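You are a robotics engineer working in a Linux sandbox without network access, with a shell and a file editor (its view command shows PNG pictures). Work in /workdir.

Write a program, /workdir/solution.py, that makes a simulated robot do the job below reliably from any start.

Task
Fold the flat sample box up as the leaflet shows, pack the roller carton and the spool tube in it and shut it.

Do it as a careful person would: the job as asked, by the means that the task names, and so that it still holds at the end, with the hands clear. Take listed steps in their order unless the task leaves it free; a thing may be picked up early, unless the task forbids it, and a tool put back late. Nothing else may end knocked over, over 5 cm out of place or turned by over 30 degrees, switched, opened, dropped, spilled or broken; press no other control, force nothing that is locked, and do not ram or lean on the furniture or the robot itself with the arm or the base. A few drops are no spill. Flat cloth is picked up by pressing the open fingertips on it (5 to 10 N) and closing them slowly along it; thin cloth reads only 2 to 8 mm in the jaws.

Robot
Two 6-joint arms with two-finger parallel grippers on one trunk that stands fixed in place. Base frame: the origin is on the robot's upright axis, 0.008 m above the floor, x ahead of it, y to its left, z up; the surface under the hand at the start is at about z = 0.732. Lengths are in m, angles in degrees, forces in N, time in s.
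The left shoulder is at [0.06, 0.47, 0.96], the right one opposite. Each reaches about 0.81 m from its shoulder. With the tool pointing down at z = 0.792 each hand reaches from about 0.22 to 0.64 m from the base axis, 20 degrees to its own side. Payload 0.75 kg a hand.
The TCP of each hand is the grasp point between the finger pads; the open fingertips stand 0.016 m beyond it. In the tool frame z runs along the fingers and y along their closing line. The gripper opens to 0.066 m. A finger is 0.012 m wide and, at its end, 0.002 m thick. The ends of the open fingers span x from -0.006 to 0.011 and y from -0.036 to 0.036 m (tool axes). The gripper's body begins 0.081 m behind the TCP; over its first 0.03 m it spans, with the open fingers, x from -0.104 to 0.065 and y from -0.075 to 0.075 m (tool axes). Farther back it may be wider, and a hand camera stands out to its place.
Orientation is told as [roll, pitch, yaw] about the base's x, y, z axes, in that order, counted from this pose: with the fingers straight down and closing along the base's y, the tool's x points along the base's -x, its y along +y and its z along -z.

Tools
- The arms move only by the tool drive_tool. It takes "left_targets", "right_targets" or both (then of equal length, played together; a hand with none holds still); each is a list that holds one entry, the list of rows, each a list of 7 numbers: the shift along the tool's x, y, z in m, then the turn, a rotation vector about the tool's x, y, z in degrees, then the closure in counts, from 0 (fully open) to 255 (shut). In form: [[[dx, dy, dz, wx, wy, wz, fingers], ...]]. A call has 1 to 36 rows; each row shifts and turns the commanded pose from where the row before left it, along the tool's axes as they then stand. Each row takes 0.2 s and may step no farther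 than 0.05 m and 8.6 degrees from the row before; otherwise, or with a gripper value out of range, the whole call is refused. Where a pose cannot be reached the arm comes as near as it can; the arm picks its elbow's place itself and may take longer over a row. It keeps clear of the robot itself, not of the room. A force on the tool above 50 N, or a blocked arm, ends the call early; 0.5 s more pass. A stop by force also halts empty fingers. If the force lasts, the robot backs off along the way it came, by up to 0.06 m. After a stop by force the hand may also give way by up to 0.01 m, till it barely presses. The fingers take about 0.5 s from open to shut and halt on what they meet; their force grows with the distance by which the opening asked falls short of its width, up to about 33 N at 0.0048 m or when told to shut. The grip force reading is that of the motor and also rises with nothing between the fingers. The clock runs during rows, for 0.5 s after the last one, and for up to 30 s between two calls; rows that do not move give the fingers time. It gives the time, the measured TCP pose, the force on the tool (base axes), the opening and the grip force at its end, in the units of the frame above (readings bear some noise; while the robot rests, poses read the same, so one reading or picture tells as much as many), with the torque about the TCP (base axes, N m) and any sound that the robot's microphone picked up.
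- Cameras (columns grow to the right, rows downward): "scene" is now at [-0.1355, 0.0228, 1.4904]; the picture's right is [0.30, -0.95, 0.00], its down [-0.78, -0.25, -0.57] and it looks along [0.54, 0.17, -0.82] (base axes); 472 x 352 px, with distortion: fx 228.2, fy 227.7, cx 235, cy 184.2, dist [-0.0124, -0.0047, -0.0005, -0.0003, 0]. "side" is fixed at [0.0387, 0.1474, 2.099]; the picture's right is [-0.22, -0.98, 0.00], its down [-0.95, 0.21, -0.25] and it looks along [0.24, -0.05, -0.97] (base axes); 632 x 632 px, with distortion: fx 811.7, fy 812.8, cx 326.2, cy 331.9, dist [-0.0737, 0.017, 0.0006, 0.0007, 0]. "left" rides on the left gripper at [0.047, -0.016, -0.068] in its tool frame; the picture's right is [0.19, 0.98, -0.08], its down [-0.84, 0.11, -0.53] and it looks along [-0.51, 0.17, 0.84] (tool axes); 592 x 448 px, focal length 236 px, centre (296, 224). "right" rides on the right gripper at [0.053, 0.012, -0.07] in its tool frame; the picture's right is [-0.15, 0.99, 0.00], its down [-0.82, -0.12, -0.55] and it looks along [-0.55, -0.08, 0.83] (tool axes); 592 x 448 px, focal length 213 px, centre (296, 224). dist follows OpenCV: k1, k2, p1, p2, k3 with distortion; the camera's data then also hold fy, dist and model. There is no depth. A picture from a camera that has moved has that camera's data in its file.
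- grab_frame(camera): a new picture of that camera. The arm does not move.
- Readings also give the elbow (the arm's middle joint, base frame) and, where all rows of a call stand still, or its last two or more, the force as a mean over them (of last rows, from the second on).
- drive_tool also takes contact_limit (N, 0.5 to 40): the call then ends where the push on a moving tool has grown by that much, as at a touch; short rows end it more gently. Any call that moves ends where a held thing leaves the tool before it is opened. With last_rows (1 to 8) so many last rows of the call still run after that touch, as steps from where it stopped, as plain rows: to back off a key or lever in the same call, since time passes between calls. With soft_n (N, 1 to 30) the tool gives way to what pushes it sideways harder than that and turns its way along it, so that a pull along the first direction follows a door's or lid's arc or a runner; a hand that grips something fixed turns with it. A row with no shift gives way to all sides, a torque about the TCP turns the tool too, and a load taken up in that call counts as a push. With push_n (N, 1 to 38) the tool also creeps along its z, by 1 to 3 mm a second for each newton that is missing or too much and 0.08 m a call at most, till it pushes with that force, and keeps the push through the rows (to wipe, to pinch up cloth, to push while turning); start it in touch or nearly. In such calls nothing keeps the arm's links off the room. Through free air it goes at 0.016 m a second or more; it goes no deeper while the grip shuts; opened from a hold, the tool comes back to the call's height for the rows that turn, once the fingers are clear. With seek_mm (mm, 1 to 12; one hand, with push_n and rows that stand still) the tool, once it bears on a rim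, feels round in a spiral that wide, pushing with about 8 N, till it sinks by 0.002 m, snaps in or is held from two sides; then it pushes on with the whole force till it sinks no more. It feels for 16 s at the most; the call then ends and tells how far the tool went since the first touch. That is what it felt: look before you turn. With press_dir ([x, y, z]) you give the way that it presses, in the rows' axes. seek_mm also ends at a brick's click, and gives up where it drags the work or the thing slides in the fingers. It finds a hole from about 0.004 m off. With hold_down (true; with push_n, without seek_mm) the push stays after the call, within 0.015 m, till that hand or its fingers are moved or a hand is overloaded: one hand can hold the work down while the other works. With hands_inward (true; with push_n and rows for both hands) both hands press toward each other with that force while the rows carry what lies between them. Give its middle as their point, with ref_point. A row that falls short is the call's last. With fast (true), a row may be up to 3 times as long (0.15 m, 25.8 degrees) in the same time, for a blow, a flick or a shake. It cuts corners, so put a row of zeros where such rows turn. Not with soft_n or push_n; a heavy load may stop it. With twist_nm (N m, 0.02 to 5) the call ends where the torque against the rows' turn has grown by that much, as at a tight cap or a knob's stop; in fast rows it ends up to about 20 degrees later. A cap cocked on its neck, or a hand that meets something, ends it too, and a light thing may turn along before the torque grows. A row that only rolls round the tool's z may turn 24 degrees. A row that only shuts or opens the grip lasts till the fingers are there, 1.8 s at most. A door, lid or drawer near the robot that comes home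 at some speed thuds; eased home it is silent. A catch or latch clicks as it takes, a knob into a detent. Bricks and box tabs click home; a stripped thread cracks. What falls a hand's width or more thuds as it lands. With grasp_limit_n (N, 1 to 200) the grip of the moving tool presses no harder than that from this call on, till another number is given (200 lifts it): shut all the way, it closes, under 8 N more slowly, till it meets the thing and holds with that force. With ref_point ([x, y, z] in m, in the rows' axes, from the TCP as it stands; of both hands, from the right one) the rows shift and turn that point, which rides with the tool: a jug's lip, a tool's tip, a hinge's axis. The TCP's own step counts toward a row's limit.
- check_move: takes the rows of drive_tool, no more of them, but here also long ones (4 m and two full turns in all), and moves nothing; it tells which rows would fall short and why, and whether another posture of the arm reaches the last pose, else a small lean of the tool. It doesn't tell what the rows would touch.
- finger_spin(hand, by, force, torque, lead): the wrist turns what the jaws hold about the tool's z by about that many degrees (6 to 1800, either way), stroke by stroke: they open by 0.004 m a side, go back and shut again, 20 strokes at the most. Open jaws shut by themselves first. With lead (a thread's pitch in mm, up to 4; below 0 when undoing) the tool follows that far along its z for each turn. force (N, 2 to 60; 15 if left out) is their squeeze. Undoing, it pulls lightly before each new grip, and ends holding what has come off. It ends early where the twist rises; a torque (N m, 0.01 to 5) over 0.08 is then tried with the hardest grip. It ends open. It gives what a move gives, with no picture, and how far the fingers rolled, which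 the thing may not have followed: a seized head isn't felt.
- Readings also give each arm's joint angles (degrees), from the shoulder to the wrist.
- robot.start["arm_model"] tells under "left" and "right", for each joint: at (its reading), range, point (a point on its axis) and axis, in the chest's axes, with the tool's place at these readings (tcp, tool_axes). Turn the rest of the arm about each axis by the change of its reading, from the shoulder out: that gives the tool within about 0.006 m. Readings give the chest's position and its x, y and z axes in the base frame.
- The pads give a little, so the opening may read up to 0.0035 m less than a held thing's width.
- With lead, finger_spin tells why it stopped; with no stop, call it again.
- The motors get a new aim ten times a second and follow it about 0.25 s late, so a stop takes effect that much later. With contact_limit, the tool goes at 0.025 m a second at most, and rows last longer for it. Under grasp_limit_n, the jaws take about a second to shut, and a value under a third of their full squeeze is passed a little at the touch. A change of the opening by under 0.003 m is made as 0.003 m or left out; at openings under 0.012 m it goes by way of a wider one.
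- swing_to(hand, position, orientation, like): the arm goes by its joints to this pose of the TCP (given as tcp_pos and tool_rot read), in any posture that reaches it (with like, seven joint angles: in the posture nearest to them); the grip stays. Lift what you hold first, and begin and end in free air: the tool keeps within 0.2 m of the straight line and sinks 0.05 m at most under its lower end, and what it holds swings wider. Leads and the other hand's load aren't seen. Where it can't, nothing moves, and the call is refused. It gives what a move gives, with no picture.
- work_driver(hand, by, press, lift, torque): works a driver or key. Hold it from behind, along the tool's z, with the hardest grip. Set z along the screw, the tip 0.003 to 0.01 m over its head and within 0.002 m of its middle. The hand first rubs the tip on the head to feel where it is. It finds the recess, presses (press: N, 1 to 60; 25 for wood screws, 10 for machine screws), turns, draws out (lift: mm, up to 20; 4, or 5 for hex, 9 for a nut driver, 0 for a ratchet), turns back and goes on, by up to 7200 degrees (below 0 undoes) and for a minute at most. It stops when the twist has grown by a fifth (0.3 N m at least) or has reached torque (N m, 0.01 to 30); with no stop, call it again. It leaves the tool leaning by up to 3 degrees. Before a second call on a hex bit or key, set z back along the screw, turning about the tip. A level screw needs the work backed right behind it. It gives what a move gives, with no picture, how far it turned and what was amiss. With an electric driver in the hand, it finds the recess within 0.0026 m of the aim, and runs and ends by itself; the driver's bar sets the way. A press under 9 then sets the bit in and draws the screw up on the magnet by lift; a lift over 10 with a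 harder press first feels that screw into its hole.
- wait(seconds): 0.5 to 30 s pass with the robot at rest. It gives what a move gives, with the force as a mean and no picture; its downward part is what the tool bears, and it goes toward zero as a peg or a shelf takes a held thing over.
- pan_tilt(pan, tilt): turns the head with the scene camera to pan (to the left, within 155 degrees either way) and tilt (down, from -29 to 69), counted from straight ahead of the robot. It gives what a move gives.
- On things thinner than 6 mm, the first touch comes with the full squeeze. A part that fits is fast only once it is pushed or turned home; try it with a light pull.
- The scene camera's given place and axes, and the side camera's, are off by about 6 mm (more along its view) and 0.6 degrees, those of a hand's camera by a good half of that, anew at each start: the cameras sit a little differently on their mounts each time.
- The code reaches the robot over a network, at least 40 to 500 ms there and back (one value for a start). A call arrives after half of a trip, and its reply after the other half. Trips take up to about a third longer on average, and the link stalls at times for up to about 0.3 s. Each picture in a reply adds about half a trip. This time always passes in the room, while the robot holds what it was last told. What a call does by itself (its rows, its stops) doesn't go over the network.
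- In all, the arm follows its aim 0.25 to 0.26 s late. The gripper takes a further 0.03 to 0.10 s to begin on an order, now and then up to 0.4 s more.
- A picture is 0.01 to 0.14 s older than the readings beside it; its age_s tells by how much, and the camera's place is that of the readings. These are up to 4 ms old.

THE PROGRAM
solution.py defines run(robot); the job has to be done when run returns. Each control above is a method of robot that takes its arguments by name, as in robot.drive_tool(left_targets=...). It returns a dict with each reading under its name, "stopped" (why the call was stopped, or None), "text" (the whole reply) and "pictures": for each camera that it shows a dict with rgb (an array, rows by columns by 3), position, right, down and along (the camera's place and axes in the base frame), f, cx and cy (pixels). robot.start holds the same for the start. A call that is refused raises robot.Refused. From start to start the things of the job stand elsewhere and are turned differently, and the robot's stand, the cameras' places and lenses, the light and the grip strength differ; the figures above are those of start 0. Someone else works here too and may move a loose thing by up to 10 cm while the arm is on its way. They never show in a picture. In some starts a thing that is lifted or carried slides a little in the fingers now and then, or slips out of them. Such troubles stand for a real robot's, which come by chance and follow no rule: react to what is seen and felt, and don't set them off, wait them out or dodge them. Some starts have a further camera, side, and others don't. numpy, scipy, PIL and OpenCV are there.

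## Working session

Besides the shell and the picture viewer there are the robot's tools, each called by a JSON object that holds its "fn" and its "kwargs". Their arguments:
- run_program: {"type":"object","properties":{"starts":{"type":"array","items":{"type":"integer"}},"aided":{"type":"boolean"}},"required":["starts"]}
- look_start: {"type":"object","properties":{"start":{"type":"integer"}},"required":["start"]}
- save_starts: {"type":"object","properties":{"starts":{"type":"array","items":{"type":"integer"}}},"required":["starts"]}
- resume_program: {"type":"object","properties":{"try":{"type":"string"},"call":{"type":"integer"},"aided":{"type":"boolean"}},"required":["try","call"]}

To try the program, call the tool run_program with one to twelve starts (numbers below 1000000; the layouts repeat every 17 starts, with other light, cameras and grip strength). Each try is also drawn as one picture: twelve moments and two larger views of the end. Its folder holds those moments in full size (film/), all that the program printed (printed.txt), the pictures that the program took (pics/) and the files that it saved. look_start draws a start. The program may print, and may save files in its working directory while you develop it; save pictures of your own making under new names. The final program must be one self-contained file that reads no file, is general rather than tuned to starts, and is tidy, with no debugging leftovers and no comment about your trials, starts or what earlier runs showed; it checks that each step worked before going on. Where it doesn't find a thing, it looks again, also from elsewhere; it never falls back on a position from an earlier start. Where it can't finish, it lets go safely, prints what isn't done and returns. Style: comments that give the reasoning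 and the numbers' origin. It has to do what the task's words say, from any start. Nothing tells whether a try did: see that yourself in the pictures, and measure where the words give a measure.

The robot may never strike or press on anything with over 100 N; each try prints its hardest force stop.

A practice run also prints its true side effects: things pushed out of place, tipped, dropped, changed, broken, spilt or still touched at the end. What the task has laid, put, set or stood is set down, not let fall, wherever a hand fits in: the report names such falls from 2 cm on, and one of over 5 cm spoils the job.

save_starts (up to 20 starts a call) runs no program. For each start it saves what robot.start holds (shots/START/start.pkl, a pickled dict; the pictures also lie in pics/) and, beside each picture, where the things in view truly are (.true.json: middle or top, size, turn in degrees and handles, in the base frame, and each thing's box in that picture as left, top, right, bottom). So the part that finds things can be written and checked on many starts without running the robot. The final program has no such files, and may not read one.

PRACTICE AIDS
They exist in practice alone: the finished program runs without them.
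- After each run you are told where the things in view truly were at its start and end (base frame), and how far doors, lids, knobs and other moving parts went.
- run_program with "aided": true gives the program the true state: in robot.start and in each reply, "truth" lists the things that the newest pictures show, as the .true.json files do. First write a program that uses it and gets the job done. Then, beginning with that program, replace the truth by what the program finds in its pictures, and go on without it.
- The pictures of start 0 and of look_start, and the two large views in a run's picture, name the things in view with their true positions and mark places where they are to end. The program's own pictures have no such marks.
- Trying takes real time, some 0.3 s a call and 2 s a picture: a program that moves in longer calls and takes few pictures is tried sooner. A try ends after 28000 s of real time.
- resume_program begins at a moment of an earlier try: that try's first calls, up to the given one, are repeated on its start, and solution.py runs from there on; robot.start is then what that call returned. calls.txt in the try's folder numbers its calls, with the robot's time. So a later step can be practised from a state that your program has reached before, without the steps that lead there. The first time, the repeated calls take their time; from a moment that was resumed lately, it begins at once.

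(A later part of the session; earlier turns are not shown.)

```bash
cd /workdir && cat src/e_look.py
```

```text
# ---------------------------------------------------------------- finding things

ITEMS = {"spool tube": np.array([120, 24, 22]) * MM, "roller carton": np.array([90, 46, 20]) * MM}
# The leaflet is an A3 sheet that leans back on an easel: its corners from the middle of its foot.
LEAFLET = np.array([[0, -210, 0], [0, 210, 0], [135, 210, 265], [135, -210, 265]]) * MM


def placed(points, place, height):
    """Points of a thing that stands at place = (x, y, yaw)."""
    return points @ rz(place[2]).T + [place[0], place[1], height]


def item_corners(name):
    return brick((-500, 500), (-500, 500), (0, 1000)) * ITEMS[name]


def rim(corners, count, width):
    """Pairs of points to the inside and the outside of a rectangle's edges."""
    share = (np.arange(count)[:, None] + 0.5) / count
    edges = [(a + share * (b - a), unit(corners.mean(0) - (a + b) / 2)) for a, b in zip(corners, np.roll(corners, -1, 0))]
    return [np.vstack([p + side * width * inward for p, inward in edges]) for side in (1, -1)]


def climb(score, x, steps, halvings):
    """Compass search for the highest score."""
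    x, best = np.array(x, float), score(x)
    for k in range(halvings):
        for _ in range(12):
            before = best
            for step in np.diag(steps) / 2 ** k:
                for trial in (x + step, x - step):
                    if (value := score(trial)) > best:
                        x, best = trial, value
                        break
            if best == before:
                break
    return x, best


class View:
    """The rays of a picture that the robot does not hide, on a grid of every so many pixels."""

    def __init__(self, pic, solids, step):
        self.pic, self.step = pic, step
        grid = np.stack(np.meshgrid(*(np.arange(0, n, step) for n in pic.size)), -1)
        rays = pic.rays(grid.reshape(-1, 2))
        self.free = np.isinf(solid_hits(solids, pic.eye, rays)).reshape(grid.shape[:2])
        self.uv, self.rays = grid[self.free], rays[self.free.ravel()]

    def of(self, image):
        return image[self.uv[:, 1], self.uv[:, 0]]

    def at(self, image, points):
        """The image's values where these points are seen, nan where the robot hides them."""
        u, v = np.moveaxis(np.clip(self.pic.project(points) + 0.5, 0, self.pic.size - 1).astype(int), -1, 0)
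        return np.where(self.free[v // self.step, u // self.step], image[v, u], np.nan)

    def on_level(self, height):
        return self.pic.eye + self.rays * ((height - self.pic.eye[2]) / np.minimum(self.rays[:, 2:], -1e-6))

    def find_outline(self, image, outline, height, turns):
        """The place within the arms' reach at which an outline is highest in this image against
        its surroundings, and that contrast (1 at most). outline(width) gives the point pairs."""
        def contrast(xy, turn, pairs):
            inner, outer = (self.at(image, placed(p, (0, 0, turn), height) + np.c_[xy, 0 * xy[:, 0]][:, None]) for p in pairs)
            return np.nan_to_num(np.clip(inner - outer, -1, 1), nan=0.3).mean(1)
        grid, wide = np.mgrid[0.18:0.85:0.016, -0.5:0.6:0.016].reshape(2, -1).T, outline(0.014)
        coarse = [contrast(grid, turn * DEG, wide) for turn in turns]
        found = []
        for k in np.argsort([-c.max() for c in coarse])[:4]:
            place = [*grid[coarse[k].argmax()], turns[k] * DEG]
            fine = [np.vstack(p) for p in zip(*map(outline, (0.003, 0.006, 0.012)))]
            found.append(climb(lambda p: contrast(np.array([p[:2]]), p[2], fine)[0], place, [0.008, 0.008, 4 * DEG], 4))
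        return max(found, key=lambda f: f[1])


def card_outline(est, pic, width):
    """Point pairs across the box's outline as it is now folded, from the middle of its bottom."""
    frames = est.frames()
    which, on_card = est.visible_edges(pic, frames, [], np.arange(0, len(EDGE_PANEL), 7))
    p, _, across = est.outline(pic, frames, which[~on_card])
    axes, middle = frames["bottom"]
    return [(p + side * width * across - middle) @ axes for side in (-1, 1)]


def bench_outline(view, beside_blank, height):
    """The edges of what is in view of the bench's top, found by the colour beside the blank."""
    pic = view.pic
    uv = pic.project(beside_blank[solid_hits([(DECK, 0.01)], pic.eye, beside_blank - pic.eye) > 1])
    warmth, light = (np.median(sample(image, uv)) for image in (pic.warmth, pic.light))
    like = (abs(cv2.blur(pic.warmth, (3, 3)) - warmth) < 0.05) & (abs(pic.light - light) < 0.4)
    cells = np.mgrid[0.1:1:0.01, -0.7:0.7:0.01, height:height:1j][..., 0].transpose(1, 2, 0)
    top = cv2.morphologyEx(np.uint8(view.at(like, cells) == 1), cv2.MORPH_OPEN, np.ones((4, 4)))
    # The blank and the items cut the top into patches with gaps of less than 0.1 m.
    patches = cv2.connectedComponents(cv2.dilate(top, np.ones((9, 9))))[1] * top
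    points = cells[patches == np.bincount(patches[top > 0]).argmax(), :2]
    # Where it runs into the deck's shadow, it is taken to go on under the deck.
    return ConvexHull(np.r_[points, points[points[:, 0] < 0.275] - [0.08, 0]]).equations


class Surveyor(Planner):
    """Keeps track of where the box, the two items, the leaflet and the bench are."""

    def __init__(self, robot):
        super().__init__(robot)
        self.items, self.bench_edges = {}, None

    def off_bench(self, points):
        return (points[..., :2] @ self.bench_edges[:, :2].T + self.bench_edges[:, 2]).max(-1)

    def view(self, camera):
        pic = self.picture(camera)
        return View(pic, self.est.robot_solids(camera), 4 if camera in HANDS else 2)

    def put_item(self, name, place):
        middle, axes = self.est.box_pose()
        height = self.bench() + CARD * (panel_at(*((place[:2] - middle[:2]) @ axes[:2, :2])) == 0)
        self.items[name] = (place, height)
        self.obstacles[name] = solid(placed(item_corners(name), place, height))

    def find_item(self, name, view):
        """Lays the item's silhouette on its colour and its white label. Tells whether it fits."""
        pic, height = view.pic, self.bench()
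        ground = view.on_level(height + 0.01)
        on_card = np.isfinite(card_hits(self.est.frames(), pic.eye, view.rays).min(0))
        on_bench = (self.off_bench(ground) < -0.015) & np.isinf(solid_hits([(self.obstacles["leaflet"], 0.01)], pic.eye, view.rays))
        if (on_bench & ~on_card).sum() < 50:
            return False
        warmth, light = view.of(pic.warmth), view.of(pic.light)
        yellow = view.of(np.log((pic.rgb[..., 1] + 4) / (pic.rgb[..., 2] + 4)))
        warmth, light, yellow = (v - np.median(v[on_bench & ~on_card]) for v in (warmth, light, yellow))
        card = [np.median(v[on_card]) if on_card.sum() > 50 else usual for v, usual in ((warmth, 0.27), (yellow, 0.3))]
        colours = {"spool tube": warmth < (-0.13 if pic.camera in HANDS else -0.07), "roller carton": yellow > card[1] + 0.14}
        label = (light > (0.3 if pic.camera in HANDS else 0.15)) & (warmth < card[0] - 0.08)
        votes = np.select([colours[name], sum(colours.values()) > 0, label | (warmth > 0.15) & ~on_card], [1, -0.7, 0.6], -0.7)
        votes[~on_bench & (warmth > 0.1)] = 0                  # there is a yellow stripe on the floor
        seeds = ground[colours[name] & on_bench, :2]
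        if len(seeds) < 4:
            return False
        seed = max(seeds[::1 + len(seeds) // 100], key=lambda s: (np.linalg.norm(seeds - s, axis=1) < 0.04).sum())
        near = np.linalg.norm(ground[:, :2] - seed, axis=1) < 0.15
        rays, votes, planes = view.rays[near], votes[near], solid(item_corners(name))

        def covered(place):
            R = rz(place[2])
            return np.isfinite(solid_hits([(planes, 0)], (pic.eye - [*place[:2], height]) @ R, rays @ R))
        starts = [[*placed(np.array([along, 0, 0]), (*seed, turn), 0)[:2], turn]
                  for turn in np.arange(0, 180, 15) * DEG for along in (-0.04, 0, 0.04)]
        starts.sort(key=lambda place: -votes[covered(place)].sum())
        place, score = max((climb(lambda p: votes[covered(p)].sum(), s, [0.012, 0.012, 12 * DEG], 5) for s in starts[:4]),
                           key=lambda found: found[1])
        whole = cv2.contourArea(cv2.convexHull(np.float32(pic.project(placed(item_corners(name), place, height))))) / view.step ** 2
        self.last = (score / max(covered(place).sum(), 1), covered(place).sum() / whole)
        fits = covered(place).sum() > 0.5 * whole and score > 0.4 * covered(place).sum()
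        if fits:
            self.put_item(name, place)
        return fits

    def find_box(self, view, turns):
        """Seeks the box, folded as it is, all over the bench in a fixed camera's picture."""
        est, i = self.est, self.est.at["box"][[0, 1, 5]]
        place, contrast = view.find_outline(view.pic.warmth / 0.15, functools.partial(card_outline, est, view.pic),
                                            est.box_pose()[0][2], turns)
        if contrast > 0.42:
            est.reset(i, place, [0.012, 0.012, 3 * DEG])
        return contrast > 0.42

    def match_silhouettes(self, views, creases):
        """Finds the box's place and these creases' angles roughly, however wrong they were."""
        est, votes = self.est, []
        for view in views:
            vote = 2 * view.of(est.card_mask(view.pic)) - 1
            vote[(self.off_bench(view.on_level(self.bench())) > 0) & (vote > 0)] = 0.1       # the floor is brown too
            vote[np.isfinite(solid_hits([(s, 0.004) for s in self.obstacles.values()], view.pic.eye, view.rays))] = 0
            near = np.linalg.norm(np.cross(unit(view.rays), est.box_pose()[0] - view.pic.eye), axis=1) < 0.38
            keep = np.flatnonzero(near & (vote != 0))[::3]
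            votes.append((view.pic.eye, view.rays[keep], vote[keep]))
        i = np.array([*est.at["box"][[0, 1, 5]], *(est.at[c] for c in creases)])
        before, steps = est.x[i], np.array([0.016, 0.016] + [6 * DEG] * (1 + len(creases)))

        def score(x):
            est.x[i] = x
            frames = est.frames()
            return (sum(v[np.isfinite(card_hits(frames, eye, rays).min(0))].sum() for eye, rays, v in votes)
                    - 2 * np.log1p(((x - before) / steps) ** 2).sum())
        x, best = climb(score, before, steps, 3)
        for k in range(3, len(x)):
            x = max([x] + [np.r_[x[:k], a * DEG, x[k + 1:]] for a in range(0, 111, 10)], key=score)
        x, best = climb(score, x, steps / 2, 3)
        if best > score(before) + 25:
            est.reset(i, x, np.maximum(np.sqrt(est.P[i, i]), steps / 3))

    def try_fit(self, views):
        """Fits the edges in the pictures; takes that back unless most of them agree."""
        est = self.est
        before, agree, total = (est.x.copy(), est.P.copy()), 0, 0
        for view in views:
            share, count = est.fit(view.pic)
            agree, total = agree + share * count, total + count
        self.last = agree / max(total, 1)
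        if agree <= 0.6 * total:
            est.x, est.P = before
        return agree > 0.6 * total

    def look(self, *cameras):
        """A last correction from close by. Such a picture may show too little of the box to
        fit it, so the head camera has the say on whether the box is still there."""
        before = self.est.box_pose()[0]
        views = [self.view(camera) for camera in cameras]
        self.est.loosen_box()
        seen = self.try_fit(views) or self.try_fit([self.view("scene")])
        if not seen or np.linalg.norm(self.est.box_pose()[0] - before) > 0.015:
            raise Stuck("the box is not where it was")

    def viewpoint(self, hand, target, distance, lean, heading, spin):
        """The pose that has the target in the half of the hand's picture that the fingers leave free."""
        away = math.atan2(*(target - SHOULDER[hand])[1::-1]) + heading * DEG
        axes = rz(away) @ ry(-lean * DEG) @ rz(spin * DEG - away) @ DOWN
        sight = axes[:, 2]
        axes = axes @ ry(12 * DEG)
        return Pose(target - distance * sight - axes @ self.est.mount[hand][0], axes, OPEN)

    def go_and_view(self, hand, target, distance=0.29, lean=15, spin=None):
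        """Takes the hand's camera to where it sees the target about as asked."""
        def pose(_, farther, *way):
            return self.viewpoint(hand, target, distance + farther, *way)

        def dislike(_, farther, its_lean, heading, its_spin):
            turn = abs(math.sin(its_spin * DEG)) if spin is None else abs(wrap((its_spin - spin) * DEG))
            return 2 * farther + abs(its_lean - lean) / 150 + abs(heading) / 400 + 0.2 * turn + 0.08 * np.linalg.norm(
                rotvec(self.aim(hand).axes.T @ rz(its_spin * DEG) @ DOWN))
        self.travel(hand, pose(*self.choose(
            "look from above", itertools.product([hand], (0, 0.06), (0, 15, 30, 45, 55), (0, -40, 40), range(0, 360, 30)),
            lambda *way: [(pose(*way), self.est.frames())], (), self.aim(other(hand)), dislike)))
        return self.view(hand)

    def inspect(self, hand, y=-20):
        """Finds the box and its crease angles anew, from above this place on its middle line."""
        est = self.est
        unsure = [c for c in CREASES if est.doubt(c) > 5]
        for lean in (15, 0, 35):
            middle, axes = est.box_pose()
            views = [self.go_and_view(hand, middle + axes @ [0, y * MM, 0.02], lean=lean), self.view("scene")]
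            before = (est.x.copy(), est.P.copy())
            est.loosen_box()
            self.match_silhouettes(views, unsure)
            if self.try_fit(views):
                return
            est.x, est.P = before
            self.find_box(views[1], est.x[est.at["box"][5]] / DEG + np.arange(-42, 43, 6))
            unsure = [c for c in CREASES if c in unsure or est.angle(c) > 5]
        raise Stuck("the box cannot be made out")

    def calibrate(self, hand, ways):
        """Looks at the flat blank from several sides, which tells the arm's errors."""
        self.take_turn(hand)
        fingers_seen = False
        for way in ways:
            middle, axes = self.est.box_pose()
            view = self.go_and_view(hand, middle + axes[:, 1] * (0.04 if hand == "left" else -0.07), *way)
            fingers_seen = fingers_seen or self.est.fit_fingers(view.pic)
            if not self.try_fit([self.view("scene")]):
                self.inspect(hand)
            else:
                self.try_fit([view])

    def survey(self):
        """With the hands drawn back, the head camera shows all that is on the bench."""
        for hand in HANDS:
            self.swing(hand, PARKED[hand])
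        for pan in (0, -25, 25):
            self.call("pan_tilt", pan=pan, tilt=55)
            self.call("wait", seconds=1)
            view = self.view("scene")
            if self.find_box(view, range(-180, 180, 6)) and self.try_fit([view]):
                break
        else:
            raise Stuck("the flat box is not to be seen")
        view = View(view.pic, self.est.robot_solids("scene"), view.step)
        foot, _ = view.find_outline(view.pic.light / 0.4, functools.partial(rim, LEAFLET, 10), self.bench(), range(-90, 91, 6))
        self.obstacles["leaflet"] = solid(placed(np.r_[LEAFLET, LEAFLET[:2] + [0.19, 0, 0]], foot, self.bench()))
        beside = placed(card_outline(self.est, view.pic, 0.025)[1], self.place(), self.bench())
        self.bench_edges = bench_outline(view, beside, self.bench())
        self.calibrate("left", [(0.32, 15, 0), (0.24, 30, -60), (0.22, 15, 30)])
        for name in ITEMS:
            self.locate(name)

    def locate(self, name):
        """Seeks an item with the head camera, and failing that with a hand's, all over the bench."""
        if self.find_item(name, self.view("scene")):
            return
        self.take_turn("left")
        spots = [self.items[name][0][:2]] if name in self.items else []
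        for spot in spots + [self.place()[:2], (0.28, 0.22), (0.52, 0.22), (0.4, 0.42), (0.26, 0), (0.58, 0)]:
            if any(self.find_item(name, view()) for view in (
                    lambda: self.go_and_view("left", np.array([*spot, self.bench()])), lambda: self.view("scene"))):
                return
        raise Stuck("the " + name + " is not to be seen")
```

```bash
cd /workdir && cat src/f_fold.py
```

```text
# ---------------------------------------------------------------- folding

SIDES = ((1, "+"), (-1, "-"))
FLIPS = (1, -1)          # the two ways round in which a hand can take the same hold
KEEPS = 0.58             # the share of a bend that a crease keeps, when it is held for some seconds
# How far ahead the box lies: the far side is in reach only when the box is near, and the hand
# clears the robot's deck at the near side only when the box is far.
NEAR, MIDWAY, FAR = 0.32, 0.355, 0.385
OVERBEND = 130           # a crease goes no farther than 135 degrees


def press(newtons):
    return (0, 0, -newtons)


class Folder(Surveyor):
    """The leaflet's steps. Each goes by the crease angles as last seen, so it can be tried again."""

    def __init__(self, robot):
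        super().__init__(robot)
        self.aside = self.askew = 0.0

    def require(self, **least):
        for crease, degrees in least.items():
            if self.est.angle(crease) < degrees:
                raise Stuck(f"the {crease} stays at {self.est.angle(crease):.0f} degrees")

    def rolled(self):
        return self.est.angle("top") + self.est.angle("inner")

    def shape(self, place=None, **degrees):
        """The panels' frames as they are, but for these creases and, if given, the box's pose."""
        angles = {**self.est.angles(), **{c: a * DEG for c, a in degrees.items()}}
        return folded(angles, *(place or self.est.box_pose()))

    def station(self, x, turn=0):
        """Where the box is worked on: between the shoulders, this far ahead."""
        return np.array([x, self.aside, min(self.askew, turn * DEG)])

    def choose_station(self):
        """Square before the robot if the leaflet leaves room for that, else turned away from it."""
        for self.aside, self.askew in np.linspace((0, 0), (0.03, -24 * DEG), 9):
            if from_solid(self.obstacles["leaflet"], placed(EDGE_POINT, self.station(FAR), self.bench())).min() > 0.03:
                break

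    def pinch(self, hand, pose):
        self.move(0.05, rest=4, grasp_limit_n=HARD, **{hand: [pose, pose.but(opening=SHUT)]})
        if not 0.8 * MM < self.est.opening[hand] < CARD + 3 * MM:
            raise Stuck("the fingers have missed the card")

    def slide(self, hand, place):
        """Takes the box, which this hand has hold of, along the bench to (x, y, yaw)."""
        i, pose = self.est.at["box"][[0, 1, 5]], self.aim(hand)
        middle, change = self.est.box_pose()[0], place - self.est.x[i]
        self.move(0.06, rest=1, **{hand: [
            Pose(middle + [x, y, 0] + rz(turn) @ (pose.tip - middle), rz(turn) @ pose.axes, pose.opening, pose.push)
            for x, y, turn in np.linspace(change / 4, change, 4)]})
        self.est.x[i] = place
        self.est.loosen_box()

    def bring(self, place):
        """Drags the box to (x, y, yaw) under two fingertips, which grip it better than the bench does."""
        def pose(y, yaw, lean, at):
            frame = (rz(at[2]), np.array([*at[:2], self.bench()]))
            return on_panel(frame, (0, y, 3 + 5 * abs(math.sin(lean * DEG))), rz(yaw * DEG) @ ry(lean * DEG) @ DOWN, OPEN)

        def path(_, share, *hold):
            return [(pose(*hold, at), self.shape((np.array([*at[:2], self.bench() + CARD / 2]), rz(at[2]))))
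                    for at in np.linspace(self.place(), self.place() + share * miss, 3)]
        for _ in range(6):
            miss = wrap(place - self.place())
            if (abs(miss) < [0.012, 0.02, 4 * DEG]).all():
                return
            flat = [n for n, (R, _) in self.est.frames().items() if R[2, 2] > 0.98]
            # The blank's weight is centred near the back crease.
            hand, share, *hold = self.choose(
                "drag the box", itertools.product(HANDS, (1, 0.5), (-40, 0, 30), range(0, 360, 30), (0, -20, 20, -35, 35)),
                path, flat, dislike=lambda h, share, y, yaw, lean: 1 - share + (y + 40) / 500 + abs(lean) / 300)
            self.take_turn(hand)
            self.travel(hand, pose(*hold, self.place()).but(0.06 * EZ))
            self.look(hand)
            self.bear_down(hand, pose(*hold, self.place()), 16)
            self.slide(hand, self.place() + share * miss)
            self.withdraw(hand)
            self.inspect(hand)
        raise Stuck("the box does not follow the hand")

    def bear_down(self, hand, pose, newtons):
        self.move(0.05, **{hand: [pose.but(5 * MM * EZ)] + [pose.but(push=press(k * newtons)) for k in (0, 0.3, 0.6, 1)]})

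    def lever(self, creases, width_mm):
        """One stroke at a panel that lies too flat for a finger to get under it. One finger pins
        the panel next to it, the other squeezes its cut edge, and the hand tilts inward, so no
        net force shoves the light blank."""
        parent, at, out, _ = PANELS[creases[0]]
        hinge, angle = np.cross(out, EZ), sum(map(self.est.angle, creases))
        inset = 60 - width_mm
        span = (inset + width_mm * math.cos(angle * DEG) - 2) * MM

        def pose(flip, along, lean, tilt, width, height=0):
            axes = rot(tilt * DEG * hinge) @ rot(lean * DEG * out) @ aimed(-EZ, flip * out)
            height += 1.5 + 5 * abs(math.sin(lean * DEG))
            return on_panel(self.est.frames()[parent], at / MM - inset * out + along * hinge + height * EZ,
                            axes, width, -flip)

        def path(hand, top, *hold):
            return [(pose(*hold, tilt, OPEN if tilt < 0 else span),
                     self.shape(**{c: (angle + max(tilt, 0)) / len(creases) for c in creases}))
                    for tilt in (-3, top / 2, top)]
        hand, top, *hold = self.choose(
            "lever up the " + creases[-1],
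            itertools.product(HANDS, (46, 40, 32), FLIPS, (-50, -25, 0, 25, 50), (0, -10, 10, -20, 20)),
            path, ("bottom", parent, *creases), dislike=lambda h, top, f, along, lean: (46 - top) / 30 + abs(along) / 500
            + abs(lean) / (40 if angle < 8 else 200) + 0.2 * (h != self.busy))
        self.take_turn(hand)
        self.travel(hand, pose(*hold, -3, OPEN, 18 + width_mm * math.sin(angle * DEG)))
        self.look(hand)
        self.bear_down(hand, pose(*hold, -3, OPEN), 22)
        strokes = [pose(*hold, tilt, span - tilt * 0.12 * MM).but(opening=SHUT, push=press(22))
                   for tilt in [-3] * 6 + list(np.linspace(-3, top, 5))]
        self.move(0.05, rest=8, grasp_limit_n=11, **{hand: strokes})
        self.move(0.05, grasp_limit_n=HARD, **{hand: pose(*hold, top, OPEN, 5)})
        self.withdraw(hand)
        for crease in creases:
            self.est.expect(crease, 0.62 * ((angle + top + 5) / len(creases) - 13), 8)
        self.inspect(hand, 0.5 * at[1] / MM)

    def take_side(self, side, hands, later, partner=None, places=(-40, -20, 0, 20, 40), height=16):
        """Squeezes a half-raised side upright between the fingers, in a way that leaves room for
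        the later crease angles. Gives the hand and its pose for any angle of the side."""
        _, at, out, _ = PANELS[side]

        def pose(flip, along, lean, angle, opening=SHUT):
            axes = rz(lean * DEG) @ aimed(-out, flip * EZ)
            return on_panel(self.shape(**{side: angle})[side], at / MM + height * out + along * EY, axes, opening)

        def astride(*hold):
            outward = 0.024 * math.cos(self.est.angle(side) * DEG)
            return pose(*hold, 90, 0.024 + 1.8 * outward).but(self.est.box_pose()[1] @ out * outward - 0.6 * outward * EZ)
        hand, *hold = self.choose(
            "take a side", itertools.product(hands, FLIPS, places, (0, -10, 10, -20, 20, -30, 30, -45, 45)),
            lambda hand, *hold: [(astride(*hold), self.shape()), (pose(*hold, 90, CARD), self.shape(**{side: 90})),
                                 (pose(*hold, later.get(side, 90), CARD), self.shape(**later))], ("bottom", side), partner,
            lambda h, f, along, lean: abs(along) / 300 + abs(lean) / 300 + 0.2 * (h != self.busy))
        self.take_turn(hand)
        self.travel(hand, astride(*hold).but((71 - height) * MM * EZ))
        self.look(hand)
        self.move(0.05, **{hand: astride(*hold)})
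        self.move(0.025, rest=3, **{hand: pose(*hold, 90)})
        self.est.expect(side, 88, 6)
        if not 0.8 * MM < self.est.opening[hand] < 10 * MM:
            raise Stuck("the fingers have missed a side")
        return hand, functools.partial(pose, *hold)

    def raise_side(self, side, x, next_x):
        for _ in range(7):
            if self.est.angle(side) > 62:
                break
            self.bring(self.station(x))
            if self.est.angle(side) < 27:
                self.lever([side], 48.2)
                continue
            hand, pose = self.take_side(side, HANDS, {side: OVERBEND})
            self.move(0.05, **{hand: [pose(110), pose(OVERBEND)]})
            self.slide(hand, self.station(next_x))
            self.call("wait", seconds=5)
            self.move(0.05, **{hand: [pose(110), pose(95)]})
            self.est.expect(side, KEEPS * OVERBEND, 8)
            self.withdraw(hand, opening=0.05)
            self.inspect(hand)
        self.require(**{side: 62})

    def hold_down(self, hand, places, newtons, partner=None):
        """Stands both open fingertips on the flat card at one of these places along its middle."""
        def pose(y, yaw, lean):
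            return on_panel(self.est.frames()["bottom"], (0, y, 1.5 + 5 * abs(math.sin(lean * DEG))),
                            rz(yaw * DEG) @ ry(lean * DEG) @ DOWN, 0.04)
        flat = [n for n, (R, _) in self.est.frames().items() if R[2, 2] > 0.98]
        _, *hold = self.choose(
            "hold the box down", itertools.product([hand], places, range(0, 360, 15), (0, -15, 15, -25, 25, -35, 35)),
            lambda _, *hold: [(pose(*hold), self.shape())], flat, partner,
            lambda _, y, yaw, lean: abs(lean) / 300 + places.index(y) / 10)
        down = pose(*hold)
        self.travel(hand, down.but(-0.06 * down.axes[:, 2]))
        self.bear_down(hand, down, newtons)

    def bend(self, hand, panel, grips, degrees, stands=({},)):
        """Pinches a free panel by its faces and turns it about its crease. Each grip is a point
        of the flat blank (mm) and the heading in which the fingers come to it. To gain room,
        the hand may also move a crease below: a stand gives its first and last angle."""
        def shape(stand, share):
            spans = {**stand, panel: (None, degrees)}
            return self.shape(**{c: b + (1 - share) * ((a or self.est.angle(c)) - b) for c, (a, b) in spans.items()})

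        def pose(flip, grip, frames, opening=SHUT):
            return on_panel(frames[panel], (*grip[:2], 0), aimed(rz(grip[2] * DEG) @ EX, flip * EZ), opening)

        def astride(flip, grip, stand, back):
            axes = pose(flip, grip, shape(stand, 0)).axes
            return Pose(pose(flip, grip, self.shape()).tip - back * axes[:, 2], axes, 0.03)

        def path(_, flip, grip, stand):
            shapes = [shape(stand, share) for share in np.linspace(0, 1, 6)]
            return [(astride(flip, grip, stand, 0.04), self.shape())] + [(pose(flip, grip, s, CARD), s) for s in shapes]
        _, *hold, stand = self.choose("bend the " + panel, itertools.product([hand], FLIPS, grips, stands), path, (panel,),
                                      self.aim(other(hand)), lambda _, flip, grip, stand: 0.08 * stands.index(stand))
        self.travel(hand, astride(*hold, stand, 0.04))
        self.look(hand)
        self.move(0.05, **{hand: astride(*hold, stand, 0)})
        self.pinch(hand, pose(*hold, shape(stand, 0)))
        self.move(0.06, **{hand: [pose(*hold, shape(stand, share)) for share in np.linspace(0, 1, 13)[1:]]})
        self.est.expect(panel, KEEPS * degrees, 8)
        self.call("wait", seconds=6)
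        eased = {c: (b, a or self.est.angle(c)) for c, (a, b) in stand.items()}
        eased[panel] = (degrees, KEEPS * degrees + 3)
        self.move(0.06, **{hand: [pose(*hold, self.shape(**{c: a + k * (b - a) for c, (a, b) in eased.items()}))
                                  for k in np.linspace(0.2, 1, 5)]})
        self.withdraw(hand, opening=0.024)
        self.inspect(hand, 0.6 * PANELS[panel][1][1] / MM)
        self.require(**{panel: KEEPS * degrees - 18})

    def fold_ears(self, end):
        hand, way, places = ("left", 1, (-190, -220)) if end == "front" else ("right", -1, (150, 140))
        ears = [(s, tag) for s, tag in SIDES if self.est.angle(end + " ear" + tag) < KEEPS * OVERBEND - 18]
        self.bring(self.station(MIDWAY))
        self.take_turn(other(hand))
        self.hold_down(other(hand), places, 12)
        for s, tag in ears:
            grips = [(s * 116, way * 105, (s > 0) * 180 + s * way * slant) for slant in (-10, 0, 15, 30)]
            self.bend(hand, end + " ear" + tag, grips, OVERBEND, ({}, {"side" + tag: (85, 85)}, {"side" + tag: (95, 88)}))
        self.withdraw(other(hand))

    def raise_front(self):
        """One finger gets under the inner wall's edge and walks the whole front up."""
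        hand, edge = "left", PANELS["inner"][3][:, 1].max() / MM - 3
        self.bring(self.station(MIDWAY))
        for _ in range(3):
            if self.est.angle("front") + self.rolled() < 14:
                self.lever(["top", "inner"], 53)

        def shape(wall, roll, tilt):
            return self.shape(front=wall, top=roll / 2, inner=roll / 2)

        def pose(flip, heading, wall, roll, tilt):
            R, t = folded({"front": wall * DEG, "top": roll * DEG / 2, "inner": roll * DEG / 2})["inner"]
            # Until the panel is steeper than the finger, its edge rides on the finger's face.
            slope = max(wall + roll, 90 - tilt) * DEG
            rim = R @ [0, edge, -1.5] + t / MM
            point = rim - min(14, (rim[2] - 0.5) / math.sin(slope)) * rx(slope) @ EY
            axes = rz(heading * DEG) @ rx(-tilt * DEG) @ aimed(-EZ, flip * EY)
            frame = self.est.frames()["bottom"]
            push = R[:, 2] * min(wall / 8, 2.5 + 3.5 * (wall + roll > 125)) - R[:, 1] * max(3 - wall / 15, 0)
            return on_panel(frame, point, axes, 0.026, flip).but(push=frame[0] @ push)

        def first():
            return self.est.angle("front"), self.rolled(), 45
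        stages = [(10, 22, 45), (20, 28, 45), (35, 32, 45), (50, 32, 45), (65, 32, 40), (80, 32, 35), (90, 35, 30),
                  (90, 50, 25), (90, 70, 20), (90, 85, 15)]
        _, *grip = self.choose(
            "raise the front wall", itertools.product([hand], FLIPS, (0, -20, 20)),
            lambda _, *grip: [(pose(*grip, *s), shape(*s)) for s in [first()] + stages[1::2]],
            ("bottom", "front", "top", "inner", "front ear+", "front ear-"), dislike=lambda _, flip, heading: abs(heading) / 100)
        outward = self.est.box_pose()[1][:, 1]
        self.travel(hand, pose(*grip, *first()).but(0.025 * outward + 0.02 * EZ))
        self.hold_down("right", (-25, -35, -45), 25, pose(*grip, *stages[-1]))
        self.look(*HANDS)
        self.move(0.03, **{hand: [pose(*grip, *first()).but(k * outward) for k in (0.022, 0)]})
        path = [pose(*grip, wall, max(roll, self.rolled()), tilt) for wall, roll, tilt in stages if wall > self.est.angle("front")]
        for crease, angle in (("front", 48), ("top", 20), ("inner", 20)):
            self.est.expect(crease, angle, 8)
        self.move(0.05, rest=15, **{hand: path})
        self.move(0.06, **{hand: [p.but() for p in path[::-1][:8]]})
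        self.withdraw(hand)
        self.withdraw("right", 0.07)
        self.take_turn(hand)
        self.inspect(hand, 40)
        self.require(front=30)

    def raise_back(self):
        """A push would fold the lid's crease, the weaker one. So the flap is pulled up and over,
        and the pull keeps the lid straight."""
        hand = "right"
        for _ in range(3):
            self.bring(self.station(FAR))
            if self.est.angle("flap") + self.est.angle("back") > 18:
                break
            self.lever(["flap"], 39.7)

        def shape(back, lid, flap):
            return self.shape(back=back, lid=lid, flap=flap)

        def pose(flip, slant, back, lid, flap, pull=0, opening=SHUT):
            frames = shape(back, lid, flap)
            return on_panel(frames["flap"], (1.2 * slant, -278, 0), aimed(rz(slant * DEG) @ EY, flip * EZ),
                            opening).but(push=-pull * frames["lid"][0][:, 1])

        def astride(*grip):
            back, lid, flap = map(self.est.angle, ("back", "lid", "flap"))
            steep = pose(*grip, back, lid, max(flap, 48 - back - lid), 0, 0.028)
            return Pose(pose(*grip, back, lid, flap).tip, steep.axes, 0.028).but(0.008 * grip[0] * steep.axes[:, 1])
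        rise = [(0, 3, 48, 0), (5, 12, 38, 2), (15, 18, 28, 5), (30, 18, 20, 7), (45, 18, 15, 7), (60, 18, 10, 7),
                (75, 16, 5, 7), (92, 14, 3, 7)]
        fall = [(80, 12, 5, 2), (68, 10, 8, 0), (56, 8, 12, 0)]
        _, *grip = self.choose(
            "raise the back", itertools.product([hand], FLIPS, (0, -10, -20, -30, -40)),
            lambda _, *grip: [(astride(*grip), self.shape())] + [(pose(*grip, *s), shape(*s[:3])) for s in rise + fall],
            ("lid", "flap"), dislike=lambda _, flip, slant: abs(slant) / 200)
        self.travel(hand, astride(*grip).but(-0.04 * astride(*grip).axes[:, 2]))
        self.hold_down("left", (-10, 10), 28, pose(*grip, *rise[-1]))
        self.look(*HANDS)
        self.move(0.04, **{hand: astride(*grip)})
        self.pinch(hand, pose(*grip, *rise[0]))
        for crease, angle in (("back", 44), ("lid", 6), ("flap", 15)):
            self.est.expect(crease, angle, 8)
        self.move(0.06, **{hand: [pose(*grip, *s) for s in rise]})
        for _, tag in SIDES:
            self.est.expect("back ear" + tag, 85, 4)
        self.call("wait", seconds=20)
        self.move(0.06, **{hand: [pose(*grip, *s) for s in fall]})
        self.withdraw(hand, opening=0.03)
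        self.inspect(hand, -150)
        self.require(back=25)

    def fold_wings(self):
        """Wings and flap are bent only a little past square: their spring holds the lid shut."""
        if not self.aim("left").push.any():
            self.bring(self.station(FAR))
            self.take_turn("left")
            self.hold_down("left", (10, 25), 28)
        jobs = [("wing" + tag, [(s * 106, y, 90 + s * slant) for slant in (25, 35, 45, 60) for y in (-228, -205)],
                 [{}, {"back": (None, 55)}]) for s, tag in SIDES]
        jobs.append(("flap", [(1.1 * slant, -280, 90 + slant) for slant in (0, -20, -30, -40, -50)],
                     [{"back": (None, a)} for a in (50, 40, 30, 20, 12)]))
        for panel, grips, stands in jobs:
            if self.est.angle(panel) < KEEPS * 103 - 18:
                self.bend("right", panel, grips, 103, stands)
        self.withdraw("left", 0.08)

    def on_inner_wall(self, wall, roll, axes, opening, finger, x=0):
        """One fingertip on the outside of the inner wall, 13 mm short of its edge, with the
        front wall at one angle and the two creases above it at another, taken together."""
        R, t = folded({"front": wall * DEG, "top": roll * DEG / 2, "inner": roll * DEG / 2})["inner"]
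        point = R @ [x, 163, -1.5] + t / MM
        push = R[:, 2] * (1.5 + roll / 20) if roll <= 90 else (0, (roll - 90) / 25, -8)
        frame = self.est.frames()["bottom"]
        return on_panel(frame, point, axes, opening, finger).but(push=frame[0] @ push)

    def roll_front(self):
        """While a side leans outward, its ear sticks up and jams the inner wall. So the right
        hand holds the far side upright, and the left one's spare finger pushes the near side in."""
        hand, x = "left", -47

        def pose(flip, wall, roll, heading, dip, lean, opening):
            """One finger on the inner wall; the other lies toward this heading, and dips."""
            closing = rz(heading * DEG) @ ry(dip * DEG) @ EX
            along = rot(lean * DEG * closing) @ rz(heading * DEG) @ ry(dip * DEG) @ -EZ
            if opening is None:
                opening = (86 + x) / math.cos(dip * DEG) * MM
            return self.on_inner_wall(wall, roll, aimed(along, flip * closing), opening, -flip, x)

        def stages():
            wall, roll = self.est.angle("front"), min(self.rolled(), 135)
            later = [(88, 60, 180, 25, 15, OPEN), (88, 72, 180, 25, 10, OPEN), (88, 80, 180, 25, 10, None),
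                     (88, 80, 180, 25, 10, None), (88, 100, 180, 20, 5, None), (88, 120, 180, 12, 0, None),
                     (88, 135, 180, 5, 0, None), (88, 135, 180, 0, 0, OPEN), (88, 135, 150, -4, 0, OPEN),
                     (88, 135, 120, -8, 0, OPEN), (88, 135, 90, -12, 0, OPEN), (90, 135, 90, -12, 0, 0.042),
                     (90, 150, 90, -12, 0, 0.036)]
            return [(wall - 8, roll - 8, 180, 25, 20, OPEN)] + [
                (w + r - max(r, roll), max(r, roll), *rest)
                for w, r, *rest in [((wall + 88) / 2, (roll + 60) / 2, 180, 25, 20, OPEN)] + later]
        self.take_turn("right")
        _, hold = self.take_side("side+", ["right"], {}, pose(1, *stages()[-1]), (-40, -20))
        self.slide("right", self.station(FAR) - [0, 0.01, 0])
        self.move(0.05, right=hold(89).but(push=press(14)))
        _, flip = self.choose(
            "roll the front wall", itertools.product([hand], FLIPS),
            lambda _, flip: [(pose(flip, *s), self.shape(front=s[0], top=s[1] / 2, inner=s[1] / 2)) for s in stages()[::2]],
            ("bottom", "front", "top", "inner", "front ear+", "front ear-", "side-"), self.aim("right"))
        self.travel(hand, pose(flip, *stages()[0]).but(0.02 * EZ))
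        self.look("right", hand)
        path = [pose(flip, *s) for s in stages()]
        for crease, angle in (("front", 50), ("top", 53), ("inner", 53)):
            self.est.expect(crease, angle, 8)
        self.move(0.04, **{hand: path})
        # The hand leans, so that the squeeze lifts the inner wall's tabs over the bottom to their slots.
        home = pose(flip, 90, 180, 90, -12, 0, 0.017)
        self.sounds.clear()
        self.move(0.02, rest=2, **{hand: home.but(opening=SHUT, push=press(3))})
        self.move(0.02, right=hold(91).but(push=press(14)))
        for grip, newtons in ((12, 15), (12, 30), (12, 45), (8, 45), (5, 30)):
            self.move(0.02, rest=3, grasp_limit_n=grip, **{hand: home.but(opening=SHUT, push=press(newtons))})
        if "click" in "".join(self.sounds):
            for crease in ("front", "top", "inner", "side+", "side-", "front ear+", "front ear-"):
                self.est.expect(crease, 89.5, 6 if crease == "front" else 2)
        self.withdraw(hand, 0.06, 0.03)
        self.withdraw("right", 0.06, 0.03)
        self.take_turn(hand)
        self.inspect(hand, 30)
        self.require(front=80)

    def lock_front(self):
        """Rolls the wall over, and then presses its top so that the tabs are fully home."""
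        if self.est.angle("front") < 80:
            self.bring(self.station(MIDWAY))
            self.roll_front()

        def pose(_, flip, lean):
            return on_panel(self.est.frames()["bottom"], (0, 70.8, 50), rx(lean * DEG) @ aimed(-EZ, flip * EX), 0.05)
        self.take_turn("left")
        way = self.choose("press the front wall", itertools.product(["left"], FLIPS, (0, -10)),
                          lambda *way: [(pose(*way), self.shape())], NAMES, dislike=lambda _, flip, lean: -lean / 50)
        self.travel("left", pose(*way).but(0.03 * EZ))
        self.look("left")
        self.move(0.03, rest=10, left=[pose(*way).but(push=press(newtons)) for newtons in (0, 15, 35)])
        self.withdraw("left")
        for crease in ("front", "top", "inner", "side+", "side-", "front ear+", "front ear-"):
            self.est.expect(crease, 89.5, 2)
```

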